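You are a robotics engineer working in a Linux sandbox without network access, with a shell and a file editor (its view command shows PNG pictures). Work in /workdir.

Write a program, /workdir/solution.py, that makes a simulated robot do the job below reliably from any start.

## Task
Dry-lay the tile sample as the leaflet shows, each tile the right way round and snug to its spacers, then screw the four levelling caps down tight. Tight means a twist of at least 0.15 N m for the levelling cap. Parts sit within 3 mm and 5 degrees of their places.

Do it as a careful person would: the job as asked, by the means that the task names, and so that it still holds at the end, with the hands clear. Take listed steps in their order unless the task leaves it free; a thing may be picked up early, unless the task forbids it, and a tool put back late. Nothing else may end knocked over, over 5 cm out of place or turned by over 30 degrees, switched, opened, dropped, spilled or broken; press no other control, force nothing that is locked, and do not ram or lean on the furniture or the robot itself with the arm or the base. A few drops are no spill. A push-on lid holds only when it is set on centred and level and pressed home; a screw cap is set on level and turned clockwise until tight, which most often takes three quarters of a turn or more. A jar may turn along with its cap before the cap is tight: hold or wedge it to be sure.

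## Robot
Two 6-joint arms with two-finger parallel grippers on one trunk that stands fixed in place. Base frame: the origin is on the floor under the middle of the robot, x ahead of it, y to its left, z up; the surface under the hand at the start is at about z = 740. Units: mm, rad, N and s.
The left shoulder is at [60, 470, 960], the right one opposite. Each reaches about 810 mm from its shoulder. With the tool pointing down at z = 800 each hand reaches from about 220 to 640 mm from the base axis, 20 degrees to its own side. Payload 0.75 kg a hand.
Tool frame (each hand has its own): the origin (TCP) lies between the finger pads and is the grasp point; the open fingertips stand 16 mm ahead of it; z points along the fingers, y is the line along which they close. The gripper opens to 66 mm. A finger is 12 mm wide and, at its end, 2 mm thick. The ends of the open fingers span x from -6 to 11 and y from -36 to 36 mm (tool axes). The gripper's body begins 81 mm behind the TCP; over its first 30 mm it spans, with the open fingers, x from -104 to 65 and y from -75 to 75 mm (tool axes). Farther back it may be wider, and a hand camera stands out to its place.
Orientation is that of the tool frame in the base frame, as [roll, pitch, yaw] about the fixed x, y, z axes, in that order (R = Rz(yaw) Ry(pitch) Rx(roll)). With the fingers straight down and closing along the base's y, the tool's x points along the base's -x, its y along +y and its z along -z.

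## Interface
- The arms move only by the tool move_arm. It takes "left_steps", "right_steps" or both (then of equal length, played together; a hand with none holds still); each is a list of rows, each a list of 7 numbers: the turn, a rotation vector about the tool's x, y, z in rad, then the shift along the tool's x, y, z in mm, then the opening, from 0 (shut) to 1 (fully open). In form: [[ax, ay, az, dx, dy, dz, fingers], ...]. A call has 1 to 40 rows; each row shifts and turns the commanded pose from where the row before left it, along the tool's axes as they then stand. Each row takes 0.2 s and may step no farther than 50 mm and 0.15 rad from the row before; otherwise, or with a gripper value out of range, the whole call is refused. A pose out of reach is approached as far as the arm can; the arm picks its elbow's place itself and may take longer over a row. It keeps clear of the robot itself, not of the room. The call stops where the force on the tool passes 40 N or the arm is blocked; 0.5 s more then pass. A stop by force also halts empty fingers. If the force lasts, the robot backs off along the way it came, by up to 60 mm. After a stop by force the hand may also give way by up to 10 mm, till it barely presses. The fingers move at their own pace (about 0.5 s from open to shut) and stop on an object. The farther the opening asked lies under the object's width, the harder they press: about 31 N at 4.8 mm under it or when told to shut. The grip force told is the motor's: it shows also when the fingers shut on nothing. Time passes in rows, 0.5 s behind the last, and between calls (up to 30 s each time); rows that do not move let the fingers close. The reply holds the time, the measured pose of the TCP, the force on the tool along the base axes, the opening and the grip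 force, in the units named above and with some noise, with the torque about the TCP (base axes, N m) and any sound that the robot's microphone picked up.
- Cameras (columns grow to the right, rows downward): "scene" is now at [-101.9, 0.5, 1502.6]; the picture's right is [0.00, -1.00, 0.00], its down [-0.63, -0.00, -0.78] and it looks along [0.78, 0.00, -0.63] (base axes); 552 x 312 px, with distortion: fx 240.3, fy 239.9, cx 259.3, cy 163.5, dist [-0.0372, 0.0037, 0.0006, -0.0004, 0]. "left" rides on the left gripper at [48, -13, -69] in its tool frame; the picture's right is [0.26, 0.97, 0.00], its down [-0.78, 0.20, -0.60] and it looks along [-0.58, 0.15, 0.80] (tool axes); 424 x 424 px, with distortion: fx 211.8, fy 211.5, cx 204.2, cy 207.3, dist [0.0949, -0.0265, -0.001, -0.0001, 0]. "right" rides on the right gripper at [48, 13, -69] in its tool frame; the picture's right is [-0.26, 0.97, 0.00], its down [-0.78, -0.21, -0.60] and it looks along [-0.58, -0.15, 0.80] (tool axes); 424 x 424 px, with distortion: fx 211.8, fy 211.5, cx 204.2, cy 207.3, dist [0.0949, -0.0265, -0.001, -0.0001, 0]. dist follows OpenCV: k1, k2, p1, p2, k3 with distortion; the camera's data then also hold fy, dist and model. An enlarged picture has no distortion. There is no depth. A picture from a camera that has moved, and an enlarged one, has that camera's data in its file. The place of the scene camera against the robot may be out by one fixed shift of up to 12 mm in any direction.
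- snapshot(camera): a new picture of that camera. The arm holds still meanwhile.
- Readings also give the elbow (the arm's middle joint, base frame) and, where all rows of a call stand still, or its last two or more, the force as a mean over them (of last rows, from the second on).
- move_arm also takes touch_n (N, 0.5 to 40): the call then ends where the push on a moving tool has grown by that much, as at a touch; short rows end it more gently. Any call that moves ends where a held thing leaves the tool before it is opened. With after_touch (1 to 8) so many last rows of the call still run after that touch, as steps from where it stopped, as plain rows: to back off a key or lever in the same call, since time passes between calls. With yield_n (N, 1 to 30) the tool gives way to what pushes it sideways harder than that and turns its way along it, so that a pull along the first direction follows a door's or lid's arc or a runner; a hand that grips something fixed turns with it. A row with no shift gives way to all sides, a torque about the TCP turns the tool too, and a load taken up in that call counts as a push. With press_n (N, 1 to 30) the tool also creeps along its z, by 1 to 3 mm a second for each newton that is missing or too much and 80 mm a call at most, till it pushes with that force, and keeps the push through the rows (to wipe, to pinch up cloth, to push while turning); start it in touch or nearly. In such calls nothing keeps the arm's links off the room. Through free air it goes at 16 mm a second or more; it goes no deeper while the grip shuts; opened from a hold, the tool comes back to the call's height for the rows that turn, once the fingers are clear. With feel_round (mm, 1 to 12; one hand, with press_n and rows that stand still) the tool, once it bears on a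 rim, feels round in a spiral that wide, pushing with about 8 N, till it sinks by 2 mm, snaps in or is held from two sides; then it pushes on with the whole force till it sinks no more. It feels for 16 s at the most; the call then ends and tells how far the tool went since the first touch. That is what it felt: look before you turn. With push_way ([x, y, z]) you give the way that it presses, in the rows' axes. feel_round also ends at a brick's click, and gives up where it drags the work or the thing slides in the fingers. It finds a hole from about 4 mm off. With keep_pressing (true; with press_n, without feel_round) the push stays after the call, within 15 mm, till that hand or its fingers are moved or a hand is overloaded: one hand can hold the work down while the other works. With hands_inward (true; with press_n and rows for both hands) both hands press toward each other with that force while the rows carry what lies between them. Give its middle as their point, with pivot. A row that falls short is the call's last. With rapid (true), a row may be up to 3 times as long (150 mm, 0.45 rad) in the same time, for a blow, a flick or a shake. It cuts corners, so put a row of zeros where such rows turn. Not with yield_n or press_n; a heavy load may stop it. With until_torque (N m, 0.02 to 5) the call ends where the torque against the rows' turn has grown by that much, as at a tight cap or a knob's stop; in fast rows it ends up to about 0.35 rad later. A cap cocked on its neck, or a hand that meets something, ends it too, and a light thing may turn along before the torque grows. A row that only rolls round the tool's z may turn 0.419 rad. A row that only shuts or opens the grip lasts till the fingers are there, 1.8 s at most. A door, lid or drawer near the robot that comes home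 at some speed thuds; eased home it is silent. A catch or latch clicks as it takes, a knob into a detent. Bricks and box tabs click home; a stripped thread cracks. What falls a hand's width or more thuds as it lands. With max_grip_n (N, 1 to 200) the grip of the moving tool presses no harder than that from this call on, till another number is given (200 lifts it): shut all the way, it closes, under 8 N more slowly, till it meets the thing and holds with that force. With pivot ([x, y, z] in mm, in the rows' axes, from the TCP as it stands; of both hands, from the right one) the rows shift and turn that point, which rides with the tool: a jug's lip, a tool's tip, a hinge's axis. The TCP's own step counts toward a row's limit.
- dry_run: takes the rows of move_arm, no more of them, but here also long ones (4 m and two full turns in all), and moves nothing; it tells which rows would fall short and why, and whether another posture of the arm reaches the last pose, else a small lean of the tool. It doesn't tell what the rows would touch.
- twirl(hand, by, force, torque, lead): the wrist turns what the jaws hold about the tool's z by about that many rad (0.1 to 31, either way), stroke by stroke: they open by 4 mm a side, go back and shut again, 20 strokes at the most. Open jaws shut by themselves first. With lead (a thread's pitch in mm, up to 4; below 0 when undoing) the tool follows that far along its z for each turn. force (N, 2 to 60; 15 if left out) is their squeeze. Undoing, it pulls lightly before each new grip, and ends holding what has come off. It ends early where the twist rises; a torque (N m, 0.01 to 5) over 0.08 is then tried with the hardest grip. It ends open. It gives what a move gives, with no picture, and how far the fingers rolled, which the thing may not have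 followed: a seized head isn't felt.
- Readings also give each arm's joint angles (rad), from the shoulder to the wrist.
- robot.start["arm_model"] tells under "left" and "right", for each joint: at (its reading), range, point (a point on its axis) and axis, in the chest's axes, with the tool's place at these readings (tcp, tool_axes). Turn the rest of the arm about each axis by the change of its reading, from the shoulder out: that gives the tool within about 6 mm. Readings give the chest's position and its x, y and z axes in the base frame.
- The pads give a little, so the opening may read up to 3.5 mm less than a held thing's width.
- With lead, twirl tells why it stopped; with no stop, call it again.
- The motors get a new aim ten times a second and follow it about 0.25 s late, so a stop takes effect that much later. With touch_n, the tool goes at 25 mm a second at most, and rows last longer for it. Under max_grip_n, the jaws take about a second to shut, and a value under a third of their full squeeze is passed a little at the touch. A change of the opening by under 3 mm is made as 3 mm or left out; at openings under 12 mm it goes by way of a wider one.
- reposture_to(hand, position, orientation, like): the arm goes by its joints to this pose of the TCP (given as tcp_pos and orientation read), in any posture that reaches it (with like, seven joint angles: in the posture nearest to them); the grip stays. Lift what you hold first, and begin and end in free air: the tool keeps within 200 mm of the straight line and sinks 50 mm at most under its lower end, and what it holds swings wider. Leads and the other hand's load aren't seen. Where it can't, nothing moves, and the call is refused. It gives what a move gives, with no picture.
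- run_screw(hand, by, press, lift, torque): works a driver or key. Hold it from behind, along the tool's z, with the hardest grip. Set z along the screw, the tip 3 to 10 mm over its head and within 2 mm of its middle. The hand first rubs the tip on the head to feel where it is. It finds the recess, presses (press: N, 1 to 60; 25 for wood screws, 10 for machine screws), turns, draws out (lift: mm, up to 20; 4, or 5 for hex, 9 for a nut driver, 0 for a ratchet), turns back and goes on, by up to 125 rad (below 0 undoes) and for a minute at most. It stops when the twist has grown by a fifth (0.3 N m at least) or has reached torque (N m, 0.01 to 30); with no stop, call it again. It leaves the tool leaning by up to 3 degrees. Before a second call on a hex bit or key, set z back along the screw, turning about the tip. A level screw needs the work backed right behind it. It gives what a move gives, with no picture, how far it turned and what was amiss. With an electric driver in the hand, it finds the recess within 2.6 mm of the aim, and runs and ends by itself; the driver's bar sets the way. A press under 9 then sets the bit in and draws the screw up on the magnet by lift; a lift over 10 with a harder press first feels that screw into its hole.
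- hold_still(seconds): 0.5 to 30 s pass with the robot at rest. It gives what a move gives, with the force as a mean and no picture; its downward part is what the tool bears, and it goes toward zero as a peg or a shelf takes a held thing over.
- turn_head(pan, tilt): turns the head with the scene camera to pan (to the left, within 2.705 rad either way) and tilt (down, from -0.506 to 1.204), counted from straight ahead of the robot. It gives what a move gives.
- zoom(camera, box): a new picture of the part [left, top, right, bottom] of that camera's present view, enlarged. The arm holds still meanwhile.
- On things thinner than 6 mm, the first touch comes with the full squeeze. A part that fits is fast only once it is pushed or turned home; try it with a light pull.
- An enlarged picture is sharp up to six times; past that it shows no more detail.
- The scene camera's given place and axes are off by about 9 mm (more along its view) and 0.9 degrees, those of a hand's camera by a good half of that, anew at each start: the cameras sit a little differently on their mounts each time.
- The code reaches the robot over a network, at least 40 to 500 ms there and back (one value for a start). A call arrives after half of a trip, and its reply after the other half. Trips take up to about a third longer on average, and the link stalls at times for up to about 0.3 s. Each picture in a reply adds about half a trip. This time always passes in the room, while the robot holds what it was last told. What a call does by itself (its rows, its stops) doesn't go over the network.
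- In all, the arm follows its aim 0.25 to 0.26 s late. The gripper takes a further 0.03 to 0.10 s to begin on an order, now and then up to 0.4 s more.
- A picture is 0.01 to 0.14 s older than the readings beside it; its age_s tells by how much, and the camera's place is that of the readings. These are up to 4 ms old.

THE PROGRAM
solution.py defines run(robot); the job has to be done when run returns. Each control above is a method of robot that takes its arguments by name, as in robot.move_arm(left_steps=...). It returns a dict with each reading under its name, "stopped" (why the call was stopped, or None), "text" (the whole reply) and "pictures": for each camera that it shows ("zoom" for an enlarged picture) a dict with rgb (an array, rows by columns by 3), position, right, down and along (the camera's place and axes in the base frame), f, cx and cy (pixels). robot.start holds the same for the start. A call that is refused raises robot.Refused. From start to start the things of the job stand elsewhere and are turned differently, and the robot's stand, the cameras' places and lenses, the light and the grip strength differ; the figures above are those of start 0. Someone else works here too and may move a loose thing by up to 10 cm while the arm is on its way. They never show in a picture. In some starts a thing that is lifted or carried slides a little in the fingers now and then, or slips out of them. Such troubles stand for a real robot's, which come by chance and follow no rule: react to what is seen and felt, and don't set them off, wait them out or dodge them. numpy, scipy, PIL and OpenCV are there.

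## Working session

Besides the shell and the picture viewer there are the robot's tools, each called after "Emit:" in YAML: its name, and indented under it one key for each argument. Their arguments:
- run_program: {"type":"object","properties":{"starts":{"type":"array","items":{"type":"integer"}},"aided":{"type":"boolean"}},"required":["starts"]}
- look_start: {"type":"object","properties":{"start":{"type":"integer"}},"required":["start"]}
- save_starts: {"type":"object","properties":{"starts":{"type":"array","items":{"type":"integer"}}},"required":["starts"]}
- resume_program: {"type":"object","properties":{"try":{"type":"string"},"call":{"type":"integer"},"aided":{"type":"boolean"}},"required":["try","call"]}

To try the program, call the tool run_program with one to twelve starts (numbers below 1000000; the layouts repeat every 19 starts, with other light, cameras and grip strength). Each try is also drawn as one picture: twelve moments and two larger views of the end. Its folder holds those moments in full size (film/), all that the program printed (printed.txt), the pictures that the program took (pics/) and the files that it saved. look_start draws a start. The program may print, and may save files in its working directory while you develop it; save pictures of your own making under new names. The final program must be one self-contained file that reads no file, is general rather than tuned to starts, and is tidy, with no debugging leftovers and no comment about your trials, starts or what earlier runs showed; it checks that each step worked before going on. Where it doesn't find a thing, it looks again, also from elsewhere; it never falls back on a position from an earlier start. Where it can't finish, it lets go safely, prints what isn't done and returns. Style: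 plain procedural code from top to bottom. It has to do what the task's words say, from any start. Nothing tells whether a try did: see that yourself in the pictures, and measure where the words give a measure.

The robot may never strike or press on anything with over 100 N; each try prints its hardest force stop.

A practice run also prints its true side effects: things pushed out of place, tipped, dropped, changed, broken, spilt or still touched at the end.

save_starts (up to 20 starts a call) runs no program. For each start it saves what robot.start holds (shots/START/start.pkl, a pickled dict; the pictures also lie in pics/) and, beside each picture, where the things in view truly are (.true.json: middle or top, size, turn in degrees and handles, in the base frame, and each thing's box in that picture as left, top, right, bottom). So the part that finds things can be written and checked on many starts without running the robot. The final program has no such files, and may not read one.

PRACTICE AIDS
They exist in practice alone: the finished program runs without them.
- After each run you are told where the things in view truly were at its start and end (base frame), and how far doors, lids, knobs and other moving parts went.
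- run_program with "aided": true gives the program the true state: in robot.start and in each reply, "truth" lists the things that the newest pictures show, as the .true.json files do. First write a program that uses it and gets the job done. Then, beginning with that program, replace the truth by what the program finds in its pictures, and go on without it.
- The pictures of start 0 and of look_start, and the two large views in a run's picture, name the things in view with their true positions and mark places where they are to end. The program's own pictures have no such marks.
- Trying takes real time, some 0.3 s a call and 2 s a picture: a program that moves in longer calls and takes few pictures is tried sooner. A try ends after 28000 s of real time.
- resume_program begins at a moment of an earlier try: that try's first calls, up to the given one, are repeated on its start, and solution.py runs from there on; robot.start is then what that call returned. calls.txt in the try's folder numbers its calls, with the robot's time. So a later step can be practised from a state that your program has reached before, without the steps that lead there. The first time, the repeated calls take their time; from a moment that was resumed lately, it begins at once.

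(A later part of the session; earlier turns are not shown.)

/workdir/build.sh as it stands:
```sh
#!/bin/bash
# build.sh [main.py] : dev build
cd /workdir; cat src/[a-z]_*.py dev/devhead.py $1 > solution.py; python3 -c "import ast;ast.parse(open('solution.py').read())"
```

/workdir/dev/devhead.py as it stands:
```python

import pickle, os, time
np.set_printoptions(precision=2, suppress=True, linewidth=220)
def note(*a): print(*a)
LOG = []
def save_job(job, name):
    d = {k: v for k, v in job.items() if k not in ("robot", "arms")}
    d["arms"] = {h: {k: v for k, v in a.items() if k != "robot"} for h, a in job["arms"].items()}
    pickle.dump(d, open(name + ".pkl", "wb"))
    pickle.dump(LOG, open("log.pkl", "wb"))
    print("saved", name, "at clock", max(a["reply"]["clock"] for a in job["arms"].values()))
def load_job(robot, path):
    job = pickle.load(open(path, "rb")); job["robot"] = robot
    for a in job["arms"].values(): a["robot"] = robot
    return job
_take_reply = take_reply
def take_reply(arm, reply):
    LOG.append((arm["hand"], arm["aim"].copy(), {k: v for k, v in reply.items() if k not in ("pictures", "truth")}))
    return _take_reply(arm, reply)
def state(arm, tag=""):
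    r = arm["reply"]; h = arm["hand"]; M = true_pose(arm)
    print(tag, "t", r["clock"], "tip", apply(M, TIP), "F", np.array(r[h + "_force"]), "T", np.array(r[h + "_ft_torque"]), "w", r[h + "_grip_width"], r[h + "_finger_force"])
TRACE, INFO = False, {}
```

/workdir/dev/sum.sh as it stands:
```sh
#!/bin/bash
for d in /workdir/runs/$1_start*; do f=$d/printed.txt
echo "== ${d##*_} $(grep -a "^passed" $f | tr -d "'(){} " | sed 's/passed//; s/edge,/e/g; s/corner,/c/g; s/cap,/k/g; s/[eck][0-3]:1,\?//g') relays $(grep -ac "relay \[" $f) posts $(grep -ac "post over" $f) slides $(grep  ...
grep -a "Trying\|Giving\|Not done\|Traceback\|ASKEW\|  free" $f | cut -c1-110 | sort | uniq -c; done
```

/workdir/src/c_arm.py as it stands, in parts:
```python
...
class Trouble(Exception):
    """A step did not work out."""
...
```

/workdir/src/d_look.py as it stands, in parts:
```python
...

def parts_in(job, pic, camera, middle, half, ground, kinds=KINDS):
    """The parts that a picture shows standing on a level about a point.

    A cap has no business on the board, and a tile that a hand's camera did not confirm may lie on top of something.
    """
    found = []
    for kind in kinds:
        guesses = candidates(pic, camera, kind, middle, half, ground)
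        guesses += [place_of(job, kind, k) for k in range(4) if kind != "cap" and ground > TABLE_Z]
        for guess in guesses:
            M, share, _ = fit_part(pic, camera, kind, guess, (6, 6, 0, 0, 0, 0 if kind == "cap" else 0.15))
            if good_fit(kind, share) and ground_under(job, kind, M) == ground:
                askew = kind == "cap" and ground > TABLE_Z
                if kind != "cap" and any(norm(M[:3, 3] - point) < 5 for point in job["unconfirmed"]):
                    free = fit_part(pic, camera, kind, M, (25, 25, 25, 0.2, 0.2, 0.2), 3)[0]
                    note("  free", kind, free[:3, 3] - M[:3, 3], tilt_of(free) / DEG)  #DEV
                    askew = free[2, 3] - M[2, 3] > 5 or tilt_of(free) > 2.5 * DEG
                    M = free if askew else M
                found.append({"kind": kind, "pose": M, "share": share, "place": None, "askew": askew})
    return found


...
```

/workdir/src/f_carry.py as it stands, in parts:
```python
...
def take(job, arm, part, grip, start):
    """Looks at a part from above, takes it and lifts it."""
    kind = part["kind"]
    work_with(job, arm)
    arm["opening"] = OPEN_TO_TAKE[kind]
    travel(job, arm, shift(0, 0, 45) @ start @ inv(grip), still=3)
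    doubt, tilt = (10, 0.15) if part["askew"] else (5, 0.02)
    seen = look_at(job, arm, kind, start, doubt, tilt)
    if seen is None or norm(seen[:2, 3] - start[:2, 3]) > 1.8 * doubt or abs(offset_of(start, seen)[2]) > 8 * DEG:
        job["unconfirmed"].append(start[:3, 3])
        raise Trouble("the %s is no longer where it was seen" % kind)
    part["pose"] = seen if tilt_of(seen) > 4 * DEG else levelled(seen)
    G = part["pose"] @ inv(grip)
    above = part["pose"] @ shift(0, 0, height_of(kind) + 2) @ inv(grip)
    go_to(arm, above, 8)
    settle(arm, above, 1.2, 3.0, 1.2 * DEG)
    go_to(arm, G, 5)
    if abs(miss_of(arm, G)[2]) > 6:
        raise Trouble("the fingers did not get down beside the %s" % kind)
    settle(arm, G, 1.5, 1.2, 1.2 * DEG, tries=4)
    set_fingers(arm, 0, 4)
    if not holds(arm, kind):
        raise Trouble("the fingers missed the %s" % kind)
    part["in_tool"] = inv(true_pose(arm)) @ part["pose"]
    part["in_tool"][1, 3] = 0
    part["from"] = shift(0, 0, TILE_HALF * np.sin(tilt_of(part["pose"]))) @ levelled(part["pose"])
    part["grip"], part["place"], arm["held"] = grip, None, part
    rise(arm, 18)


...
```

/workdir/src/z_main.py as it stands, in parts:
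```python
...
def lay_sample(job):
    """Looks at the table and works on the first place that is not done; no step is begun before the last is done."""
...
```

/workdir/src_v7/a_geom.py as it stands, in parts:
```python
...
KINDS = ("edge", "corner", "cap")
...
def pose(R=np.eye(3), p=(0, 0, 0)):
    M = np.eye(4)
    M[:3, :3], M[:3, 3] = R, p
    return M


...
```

```bash
cd /workdir && python3 - <<'P'
import glob,re,numpy as np
Z={'cap':[],'tile':[]}
for f in sorted(glob.glob('runs/047_start*/printed.txt')+glob.glob('runs/050_start*/printed.txt')):
    L=open(f,errors='ignore').read().splitlines()
    for i,l in enumerate(L):
        if l.startswith('plan '):
            for m in L[i+1:i+8]:
                if m.startswith('  measure'):
                    v=[float(x) for x in re.findall(r'-?\d+\.?\d*(?:e-?\d+)?',m.split('[')[1])]
                    k='cap' if 'measure cap' in m else 'tile'
                    sh=float(m.split('share')[1].split()[0])
                    Z[k].append(v+[sh])
                    if abs(v[2])>2.5: print(f.split('/')[1],l[:50],m)
                    break
for k,v in Z.items():
    v=np.array(v); print(k,len(v),'z pct',np.percentile(v[:,2],[0,1,5,50,95,99,100]).round(2))
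P
```

```text
047_start110 plan cap 0 cost 17.7 of 16.4 left arrives [593.11    measure cap share 0.88 [-1.2   0.9  -2.53 -0.05  0.87  0.  ]
050_start113 plan corner 0 cost 24.6 of 23.6 left arrives [562.   measure corner share 0.90 [-3.06 -3.78  5.45 -1.1  -1.32 -2.86]
050_start113 plan corner 0 cost 24.5 of 23.6 left arrives [567.   measure corner share 0.89 [-3.14 -3.55  4.96 -1.18 -1.17 -2.91]
050_start113 plan corner 0 cost 24.5 of 23.6 left arrives [568.   measure corner share 0.90 [-3.13 -3.38  4.9  -1.2  -1.18 -3.03]
050_start113 plan corner 1 cost 11.3 of 9.7 left arrives [572.1   measure corner share 0.93 [ -5.86  -2.73   6.89  -1.44  -0.77 -10.44]
050_start113 plan tidy corner cost 4.1 left [457.   264.37]   measure corner share 1.00 [-2.37 -4.94  5.23  0.07 -0.55 -0.42]
050_start116 plan cap 1 cost 13.7 of 13.7 left arrives [548.45    measure cap share 0.81 [ 0.32  0.24 -2.55 -0.05  0.93 -0.  ]
050_start136 plan edge 2 cost 10.1 of 5.3 right arrives [ 460.4   measure edge share 1.00 [ 0.59 -1.15 -2.6   0.16 -0.33  0.11]
cap 100 z pct [-2.55 -2.53 -1.98 -0.4   0.68  0.88  1.19]
tile 209 z pct [-2.6  -1.95 -1.54 -0.3   1.17  5.21  6.89]
```

```bash
cd /workdir && rm -rf src_v8 && cp -r src src_v8 && python3 - <<'P'
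def sub(f,pairs):
    s=open(f).read()
    for a,b in pairs:
        assert s.count(a)==1,(f,a,s.count(a))
        s=s.replace(a,b)
    open(f,'w').write(s)
sub('src/d_look.py',[
('''def parts_in(job, pic, camera, middle, half, ground, kinds=KINDS):''',
'''def unconfirmed(job, M):
    """Whether a hand's camera has failed to confirm a part at this pose."""
    return any(norm(M[:3, 3] - point) < 5 for point in job["unconfirmed"])


def parts_in(job, pic, camera, middle, half, ground, kinds=KINDS):'''),
('''if kind != "cap" and any(norm(M[:3, 3] - point) < 5 for point in job["unconfirmed"]):''','''if kind != "cap" and unconfirmed(job, M):''')])
sub('src/f_carry.py',[
('''        raise Trouble("the %s is no longer where it was seen" % kind)
''','''        raise Trouble("the %s is no longer where it was seen" % kind)
    if seen[2, 3] - start[2, 3] > 4 and not part["askew"] and not unconfirmed(job, start):
        job["unconfirmed"].append(start[:3, 3])
        raise Trouble("the %s may not be lying flat" % kind)
''')])
P
./build.sh dev/r2.py && echo built
```

```text
built
```

Emit:
run_program:
  starts: [113,111]

```text
start 113: the program ran to its end; ended at 1670 s after 992 calls; force stops 0; side effects: none; picture: runs/051_start113/film.png
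truly, at the start (base frame, mm): edge tile middle [405.0, 190.0, 748.0], turned 75.0 degrees; corner tile middle [448.0, 431.0, 748.0], turned 145.0 degrees; edge tile middle [473.0, -349.0, 748.0], turned 92.0 degrees; corner tile middle [435.0, -143.0, 748.0], turned 5.0 degrees; edge tile middle [524.0, 310.0, 748.0], turned -86.0 degrees; corner tile middle [510.0, 194.0, 748.0], turned -56.0 degrees; edge tile middle [554.0, -144.0, 748.0], turned -86.0 degrees; corner tile middle [564.0, -315.0, 748.0], turned 142.0 degrees; levelling cap middle [615.0, 319.0, 754.0], turned -76.0 degrees; levelling cap middle [647.0, 226.0, 754.0], turned -40.0 degrees; levelling cap middle [673.0, -259.0, 754.0], turned -41.0 degrees; levelling cap middle [755.0, -294.0, 754.0], turned 97.0 degrees
truly, at the end (base frame, mm): edge tile middle [540.0, 80.0, 760.0], turned 0.0 degrees; corner tile middle [479.0, 80.0, 760.0], turned 90.0 degrees; edge tile middle [479.0, 19.0, 760.0], turned 90.0 degrees; corner tile middle [601.0, -41.0, 760.0], turned -90.0 degrees; edge tile middle [601.0, 20.0, 760.0], turned -90.0 degrees; corner tile middle [601.0, 80.0, 760.0], turned -1.0 degrees; edge tile middle [540.0, -42.0, 760.0], turned -180.0 degrees; corner tile middle [479.0, -41.0, 760.0], turned 180.0 degrees; levelling cap middle [571.0, 50.0, 782.0], turned -74.0 degrees; levelling cap middle [510.0, 50.0, 782.0], turned -65.0 degrees; levelling cap middle [570.0, -11.0, 782.0], turned 9.0 degrees; levelling cap middle [510.0, -11.0, 782.0], turned 121.0 degrees

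start 111: the program ran to its end; ended at 1797 s after 1058 calls; force stops 0; side effects: none; picture: runs/051_start111/film.png
truly, at the start (base frame, mm): edge tile middle [423.0, 183.0, 748.0], turned 177.0 degrees; corner tile middle [402.0, 297.0, 748.0], turned 115.0 degrees; edge tile middle [467.0, -404.0, 748.0], turned -36.0 degrees; corner tile middle [384.0, -235.0, 748.0], turned -45.0 degrees; edge tile middle [423.0, 395.0, 748.0], turned -114.0 degrees; corner tile middle [576.0, 258.0, 748.0], turned -166.0 degrees; edge tile middle [577.0, -232.0, 748.0], turned 79.0 degrees; corner tile middle [484.0, -265.0, 748.0], turned -120.0 degrees; levelling cap middle [622.0, 384.0, 754.0], turned -52.0 degrees; levelling cap middle [622.0, 184.0, 754.0], turned 71.0 degrees; levelling cap middle [677.0, -129.0, 754.0], turned 171.0 degrees; levelling cap middle [672.0, -226.0, 754.0], turned -109.0 degrees
truly, at the end (base frame, mm): edge tile middle [601.0, 20.0, 760.0], turned -90.0 degrees; corner tile middle [601.0, 81.0, 760.0], turned 0.0 degrees; edge tile middle [479.0, 19.0, 760.0], turned 90.0 degrees; corner tile middle [479.0, -41.0, 760.0], turned 180.0 degrees; edge tile middle [540.0, 81.0, 760.0], turned 0.0 degrees; corner tile middle [479.0, 80.0, 760.0], turned 91.0 degrees; edge tile middle [540.0, -41.0, 760.0], turned -180.0 degrees; corner tile middle [601.0, -41.0, 760.0], turned -90.0 degrees; levelling cap middle [510.0, 50.0, 782.0], turned -90.0 degrees; levelling cap middle [571.0, 50.0, 782.0], turned 60.0 degrees; levelling cap middle [510.0, -11.0, 782.0], turned 179.0 degrees; levelling cap middle [570.0, -11.0, 782.0], turned -63.0 degrees
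```

```bash
cd /workdir && dev/sum.sh 051
```

```text
== start111 e0:2,e1:2,e3:3, relays 0 posts 5 slides 64 maxtw 0.46 minshare 0.88/0.73 fit 0.39 0.37 
== start113 e0:2,e3:3, relays 0 posts 4 slides 60 maxtw 0.49 minshare 0.32/0.68 fit 0.47 0.52 
      1   free edge [ 3.12 -0.22 -3.39] 0.1810947596817721
      1   free edge [ 3.15 -0.22 -3.41] 0.16710576447134748
      1   free edge [ 3.18 -0.22 -3.45] 0.1641962363378905
      1   free edge [ 3.18 -0.24 -3.45] 0.040559681062015684
      1   free edge [ 3.18 -0.24 -3.46] 0.04103654052226956
      1   free edge [ 3.2  -0.24 -3.47] 0.06976959575142114
      1   free edge [ 3.2  -0.24 -3.48] 0.06856958894681037
      1   free edge [ 3.25 -0.24 -3.53] 0.048472580999664235
      1   free edge [ 3.25 -0.24 -3.54] 0.04890903219544279
      1   free edge [ 3.28 -0.23 -3.56] 0.19349301089042986
      1   free edge [ 3.28 -0.24 -3.56] 0.08056531799888207
      1   free edge [ 3.28 -0.24 -3.57] 0.05038688501175467
      1   free edge [ 3.29 -0.23 -3.56] 0.19349584560509467
      1   free edge [ 3.29 -0.24 -3.57] 0.047262579256235004
      1   free edge [ 3.29 -0.24 -3.57] 0.08101618954693163
      1   free edge [ 3.32 -0.24 -3.6 ] 0.08740273449183619
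      1   free edge [ 3.32 -0.24 -3.6 ] 0.0876275569751361
      1   free edge [ 3.34 -0.25 -3.62] 0.07171640499616028
      1   free edge [ 3.34 -0.25 -3.63] 0.07133644947140884
      1 Trying anew: the tile does not lie as expected.
```

View /workdir/runs/051_start113/film.png

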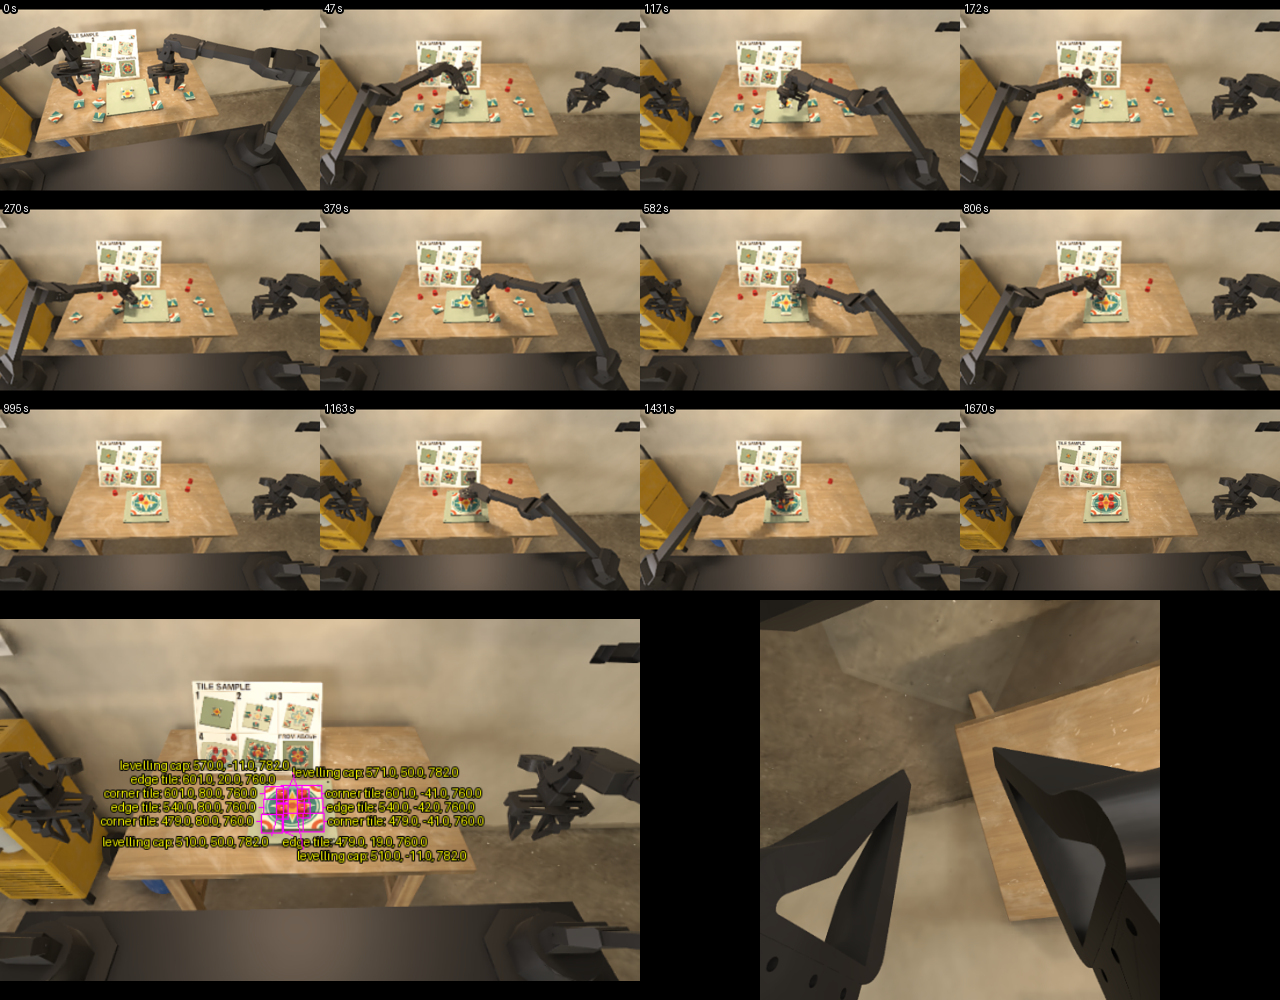

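```bash
cd /workdir && cat dev/r1.py; grep -an -B14 -A6 "Trying anew" runs/051_start113/printed.txt | cut -c1-190; echo ------; grep -an "^saved cycle\|^WORK\|Trying\|^plan" runs/050_start113/printed.txt | cut -c1-150 | head -70
```

```text
ROUNDS = 2
def run(robot):
    job = load_job(robot, "/workdir/runs/047_start103/cycle3.pkl" if robot.start["clock"] < 400 else "/workdir/runs/047_start104/cycle4.pkl")
    try:
        lay_sample(job)
    finally:
        print("\n" * 3000)
246-     flick 5.5 at 51 went 5.0 -0.2 turn -3.3 lag 1.5 fr 6.6 rock 33
247-  measure edge share 0.99 [ 0.61  0.6   0.73  0.01 -0.01  1.96]
248-  board [-0.64  0.9   0.27 -0.03 -0.1   0.25]
249-  slide edge 3 [3.85 0.54 0.7 ] slip [ 5.21 -1.4  10.05] rim 3 room 1 t 349 [-0.14  0.2   0.13]
250-  go right [577.79 -29.25 785.14] miss [-0.77 -0.83 -3.67]
251-  travel right [ 305.6 -470.   945. ] miss [-1.98 -0.91 -2.07] rows 27
252-  head board share 0.93 [ 0.04  0.02  0.01  0.01 -0.01  0.  ]
253-survey EEEEKKKKCCCC min share 0.99 e0(-0.0 0.3 -0.0) e1(-0.3 -0.7 -0.2) e3(3.6 0.7 0.9)
254-saved cycle4 at clock 359.4
255-WORK ('edge', 3) 2
256-press plan right ((30, 6, 43, 0, 0), 0) cost 4.6
257-  travel right [575.62 -35.3  784.5 ] miss [-0.82  0.15 -0.16] rows 27
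258-  board [-1.05  0.11  0.36  0.06  0.08  0.21]
259-  measure edge share 0.32 [19.81 -3.9  -6.04 -0.84 -2.08 -3.78]
260:Trying anew: the tile does not lie as expected.
261-  go right [575.29 -35.58 818.05] miss [-0.7  -0.73 -3.3 ]
262-  travel right [ 305.6 -470.   945. ] miss [-1.87  0.24 -1.43] rows 24
263-  head board share 0.94 [ 0.06  0.03 -0.04  0.01 -0.02  0.  ]
264-survey EEEEKKKKCCCC min share 0.99 e0(0.0 0.3 -0.1) e1(-0.3 -0.8 -0.2) e3(33.4 -5.2 -1.3)
265-saved cycle5 at clock 385.4
266-WORK ('edge', 3) 3
------
44:saved cycle0 at clock 131.2
45:WORK ('edge', 0) 1
46:plan edge 0 cost 46.3 of 42.8 left arrives [549.1  316.37]
104:saved cycle1 at clock 197.9
105:WORK ('edge', 0) 2
134:saved cycle2 at clock 230.9
135:WORK ('edge', 1) 1
136:plan edge 1 cost 7.4 of 6.2 left arrives [432.68 194.34]
190:saved cycle3 at clock 296.8
191:WORK ('edge', 1) 2
216:saved cycle4 at clock 327.4
217:WORK ('edge', 3) 1
218:plan edge 3 cost 11.5 of 8.1 right arrives [ 587.6  -137.29]
273:saved cycle5 at clock 392.4
274:WORK ('edge', 2) 1
275:plan edge 2 cost 12.3 of 5.7 right arrives [ 509.92 -344.03]
334:saved cycle6 at clock 470.0
335:WORK ('corner', 0) 1
336:plan corner 0 cost 24.7 of 23.6 left arrives [537.21 200.04]
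345:Trying anew: the left arm was stopped: stopped in row 10 (left hand): the held thing left the tool; the commanded pose is now the measured one.
350:saved cycle7 at clock 505.1
351:WORK ('corner', 0) 2
352:plan corner 0 cost 24.6 of 23.6 left arrives [562.84 189.82]
363:Trying anew: the corner did not get down.
374:saved cycle8 at clock 564.0
375:WORK ('corner', 0) 3
376:plan corner 0 cost 24.5 of 23.6 left arrives [567.28 187.82]
383:Trying anew: the fingers missed the corner.
388:saved cycle9 at clock 594.1
389:WORK ('corner', 0) 4
390:plan corner 0 cost 24.5 of 23.6 left arrives [568.18 187.75]
401:Trying anew: the corner did not get down.
412:saved cycle10 at clock 654.9
413:WORK ('corner', 0) 5
414:plan corner 0 cost 26.9 of 23.6 left arrives [471.75 436.22]
453:saved cycle11 at clock 729.5
454:WORK ('corner', 3) 1
455:plan corner 3 cost 31.1 of 28.5 right arrives [ 467.87 -139.14]
497:saved cycle12 at clock 799.5
498:WORK ('corner', 1) 1
499:plan corner 1 cost 11.3 of 9.7 left arrives [572.11 186.82]
502:Trying anew: the corner is no longer where it was seen.
508:saved cycle13 at clock 826.2
509:WORK ('tidy', 0)
510:plan tidy corner cost 4.1 left [457.   264.37]
526:saved cycle14 at clock 858.8
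527:WORK ('corner', 1) 2
528:plan corner 1 cost 10.9 of 9.7 left arrives [457.16 263.17]
562:saved cycle15 at clock 919.0
563:WORK ('corner', 1) 3
588:saved cycle16 at clock 948.4
589:WORK ('corner', 2) 1
590:plan corner 2 cost 9.2 of 9.1 right arrives [ 600.46 -309.15]
620:saved cycle17 at clock 1010.6
621:WORK ('cap', 0) 1
622:plan cap 0 cost 19.4 of 18.5 left arrives [640.15 326.95]
741:saved cycle18 at clock 1281.4
742:WORK ('cap', 3) 1
743:plan cap 3 cost 30.8 of 24.8 right arrives [ 708.44 -251.22]
849:saved cycle19 at clock 1521.9
850:WORK ('cap', 1) 1
851:plan cap 1 cost 17.2 of 13.7 left arrives [674.13 235.  ]
956:saved cycle20 at clock 1750.7
957:WORK ('cap', 2) 1
958:plan cap 2 cost 63.0 of 14.9 right arrives [ 791.46 -284.19]
1058:saved cycle21 at clock 1972.3
```

```bash
cd /workdir && awk '{ if ($0 ~ / (49[5-9]|50[0-9]|51[0-5])\.[0-9]+ /) print }' runs/050_start113/calls.txt | cut -c1-140 | head -20; sed -n 1,4p runs/050_start113/calls.txt | cut -c1-160
cat > dev/r1.py <<'E'
ROUNDS = 4
def run(robot):
    job = load_job(robot, "/workdir/runs/050_start113/cycle7.pkl")
    try:
        lay_sample(job)
    finally:
        print("\n" * 3000)
E
./build.sh dev/r1.py
```

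```text
287 495.1 s move_arm
288 497.0 s move_arm
289 498.1 s move_arm
290 499.3 s move_arm
291 504.0 s move_arm
292 505.1 s reposture_to
293 506.2 s hold_still
294 506.4 s zoom
295 507.2 s zoom
296 508.7 s zoom
1 3.4 s move_arm
2 6.9 s move_arm
3 8.2 s turn_head
4 9.4 s hold_still
```

```bash
cd /workdir && sed -n 292,302p runs/050_start113/calls.txt
```

```text
292 505.1 s reposture_to
293 506.2 s hold_still
294 506.4 s zoom
295 507.2 s zoom
296 508.7 s zoom
297 516.5 s move_arm
298 516.7 s snapshot
299 518.5 s move_arm
300 520.4 s move_arm
301 522.1 s move_arm
302 523.6 s move_arm
```

Emit:
resume_program:
  try: "050_start113"
  call: 296

```text
start 113: the program ran to its end; ended at 703 s after 106 calls; force stops 0; side effects: none; picture: runs/052_start113/film.png
truly, at the start (base frame, mm): edge tile middle [405.0, 190.0, 748.0], turned 75.0 degrees; corner tile middle [448.0, 431.0, 748.0], turned 145.0 degrees; edge tile middle [473.0, -349.0, 748.0], turned 92.0 degrees; corner tile middle [435.0, -143.0, 748.0], turned 5.0 degrees; edge tile middle [524.0, 310.0, 748.0], turned -86.0 degrees; corner tile middle [510.0, 194.0, 748.0], turned -56.0 degrees; edge tile middle [554.0, -144.0, 748.0], turned -86.0 degrees; corner tile middle [564.0, -315.0, 748.0], turned 142.0 degrees; levelling cap middle [615.0, 319.0, 754.0], turned -76.0 degrees; levelling cap middle [647.0, 226.0, 754.0], turned -40.0 degrees; levelling cap middle [673.0, -259.0, 754.0], turned -41.0 degrees; levelling cap middle [755.0, -294.0, 754.0], turned 97.0 degrees
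truly, at the end (base frame, mm): edge tile middle [540.0, 81.0, 760.0], turned 0.0 degrees; corner tile middle [601.0, 81.0, 760.0], turned -1.0 degrees; edge tile middle [479.0, 19.0, 760.0], turned 90.0 degrees; corner tile middle [435.0, -143.0, 748.0], turned 5.0 degrees; edge tile middle [601.0, 20.0, 760.0], turned -90.0 degrees; corner tile middle [431.0, 259.0, 748.0], turned -31.0 degrees; edge tile middle [541.0, -41.0, 760.0], turned -179.0 degrees; corner tile middle [564.0, -315.0, 748.0], turned 142.0 degrees; levelling cap middle [615.0, 319.0, 754.0], turned -76.0 degrees; levelling cap middle [647.0, 226.0, 754.0], turned -40.0 degrees; levelling cap middle [673.0, -259.0, 754.0], turned -41.0 degrees; levelling cap middle [755.0, -294.0, 754.0], turned 97.0 degrees; leaflet middle [808.0, 131.0, 873.0], turned -93.0 degrees
```

```bash
cd /workdir && grep -a "WORK\|Trying\|^survey\|^plan\|  free\|measure corner" runs/052_start113/printed.txt | cut -c1-170 | head -30
```

```text
survey EEEEKKKKCCCC min share 0.98 e0(-0.0 -0.0 -0.1) e1(-0.1 0.0 -0.3) e2(-0.5 0.3 -0.1) e3(0.3 0.8 0.5)
WORK ('corner', 0) 2
plan corner 0 cost 24.6 of 23.6 left arrives [562.84 189.81]
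  measure corner share 0.89 [-3.29 -3.8   5.33 -1.09 -1.31 -2.79]
Trying anew: the corner may not be lying flat.
  free corner [-2.03  0.72  2.06] 9.390725056089732
survey EEEEKKKKCCCC min share 0.98 ASKEW corner [561. 191. 758.] 9 e0(-0.0 -0.0 -0.1) e1(-0.1 -0.0 -0.3) e2(-0.5 0.3 -0.1) e3(0.3 0.8 0.5)
WORK ('tidy', 0)
plan tidy corner cost 4.1 left [457.   264.37]
  measure corner share 1.00 [-1.43 -3.72  3.98  0.14 -0.28 -0.25]
  measure corner share 0.96 [ 1.06 -0.03  0.38 -0.05  0.93  0.11]
survey EEEEKKKKCCCC min share 0.98 e0(-0.0 -0.0 -0.1) e1(-0.1 -0.0 -0.3) e2(-0.5 0.3 -0.1) e3(0.3 0.8 0.5)
WORK ('corner', 0) 3
plan corner 0 cost 26.9 of 23.6 left arrives [471.75 436.22]
  measure corner share 1.00 [-1.19 -0.47 -0.14  0.45 -0.03  0.12]
  measure corner share 0.96 [-0.27  0.43 -3.97  0.57  9.73  0.58]
Trying anew: the corner did not get down.
  measure corner share 0.98 [ 0.76 -0.3   1.06 -0.17 -1.4  -0.29]
survey EEEEKKKKCCCC min share 0.98 e0(-0.0 -0.0 -0.1) e1(-0.1 -0.0 -0.3) e2(-0.5 0.3 -0.1) e3(0.3 0.8 0.5)
WORK ('corner', 0) 4
plan corner 0 cost 26.9 of 23.6 left arrives [474.4  435.14]
  measure corner share 1.00 [-1.02 -0.17 -0.15  0.35 -0.04  0.15]
  measure corner share 0.96 [-1.09  0.47 -0.36  0.56  0.3   0.15]
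  measure corner share 0.99 [ 0.59  0.06  0.22  0.27  0.54 -0.43]
  measure corner share 0.98 [-0.03  0.46  0.09  0.06  0.43 -0.1 ]
  measure corner share 0.98 [ 0.13 -0.04 -0.3   0.08  0.48 -0.15]
  measure corner share 0.96 [ 0.26 -0.09 -0.37  0.1   0.42 -0.08]
  measure corner share 1.00 [ 1.51  0.53 -0.51 -0.09  0.79  0.04]
```

```bash
cd /workdir && ./final.sh && grep -n "DEV\|note(\|save_job\|TRACE\|INFO\|pickle\|open(\|truth\|/workdir" solution.py; grep -n "print(" solution.py; grep -n "^\s*#" solution.py | grep -v -- "-----"; cp solution.py final_b.py; md5sum solution.py
```

```text
unused top: []
1857 lines; longest [120, 120, 120, 120, 120] over 120: 0
1842:            print("Trying anew: %s." % trouble)
1853:        print("Giving up: %s." % trouble)
1857:    print("Not done: %s." % ", ".join(undone) if undone else "All eight tiles are laid and all four caps are tight.")
21:# The kit.
30:# The robot.
220:# A tile's frame is at the middle of its face; x points out of the pattern, for a corner tile y as well.
446:# An arm's error model: joint offsets, camera shift and turn, shift of the base, bending of three joints.
1656:# A cap that touches the post slides away from the arm, so the search begins a little short of it.
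1b06b0cd31868b5eeefd4fac12475f91  solution.py
```

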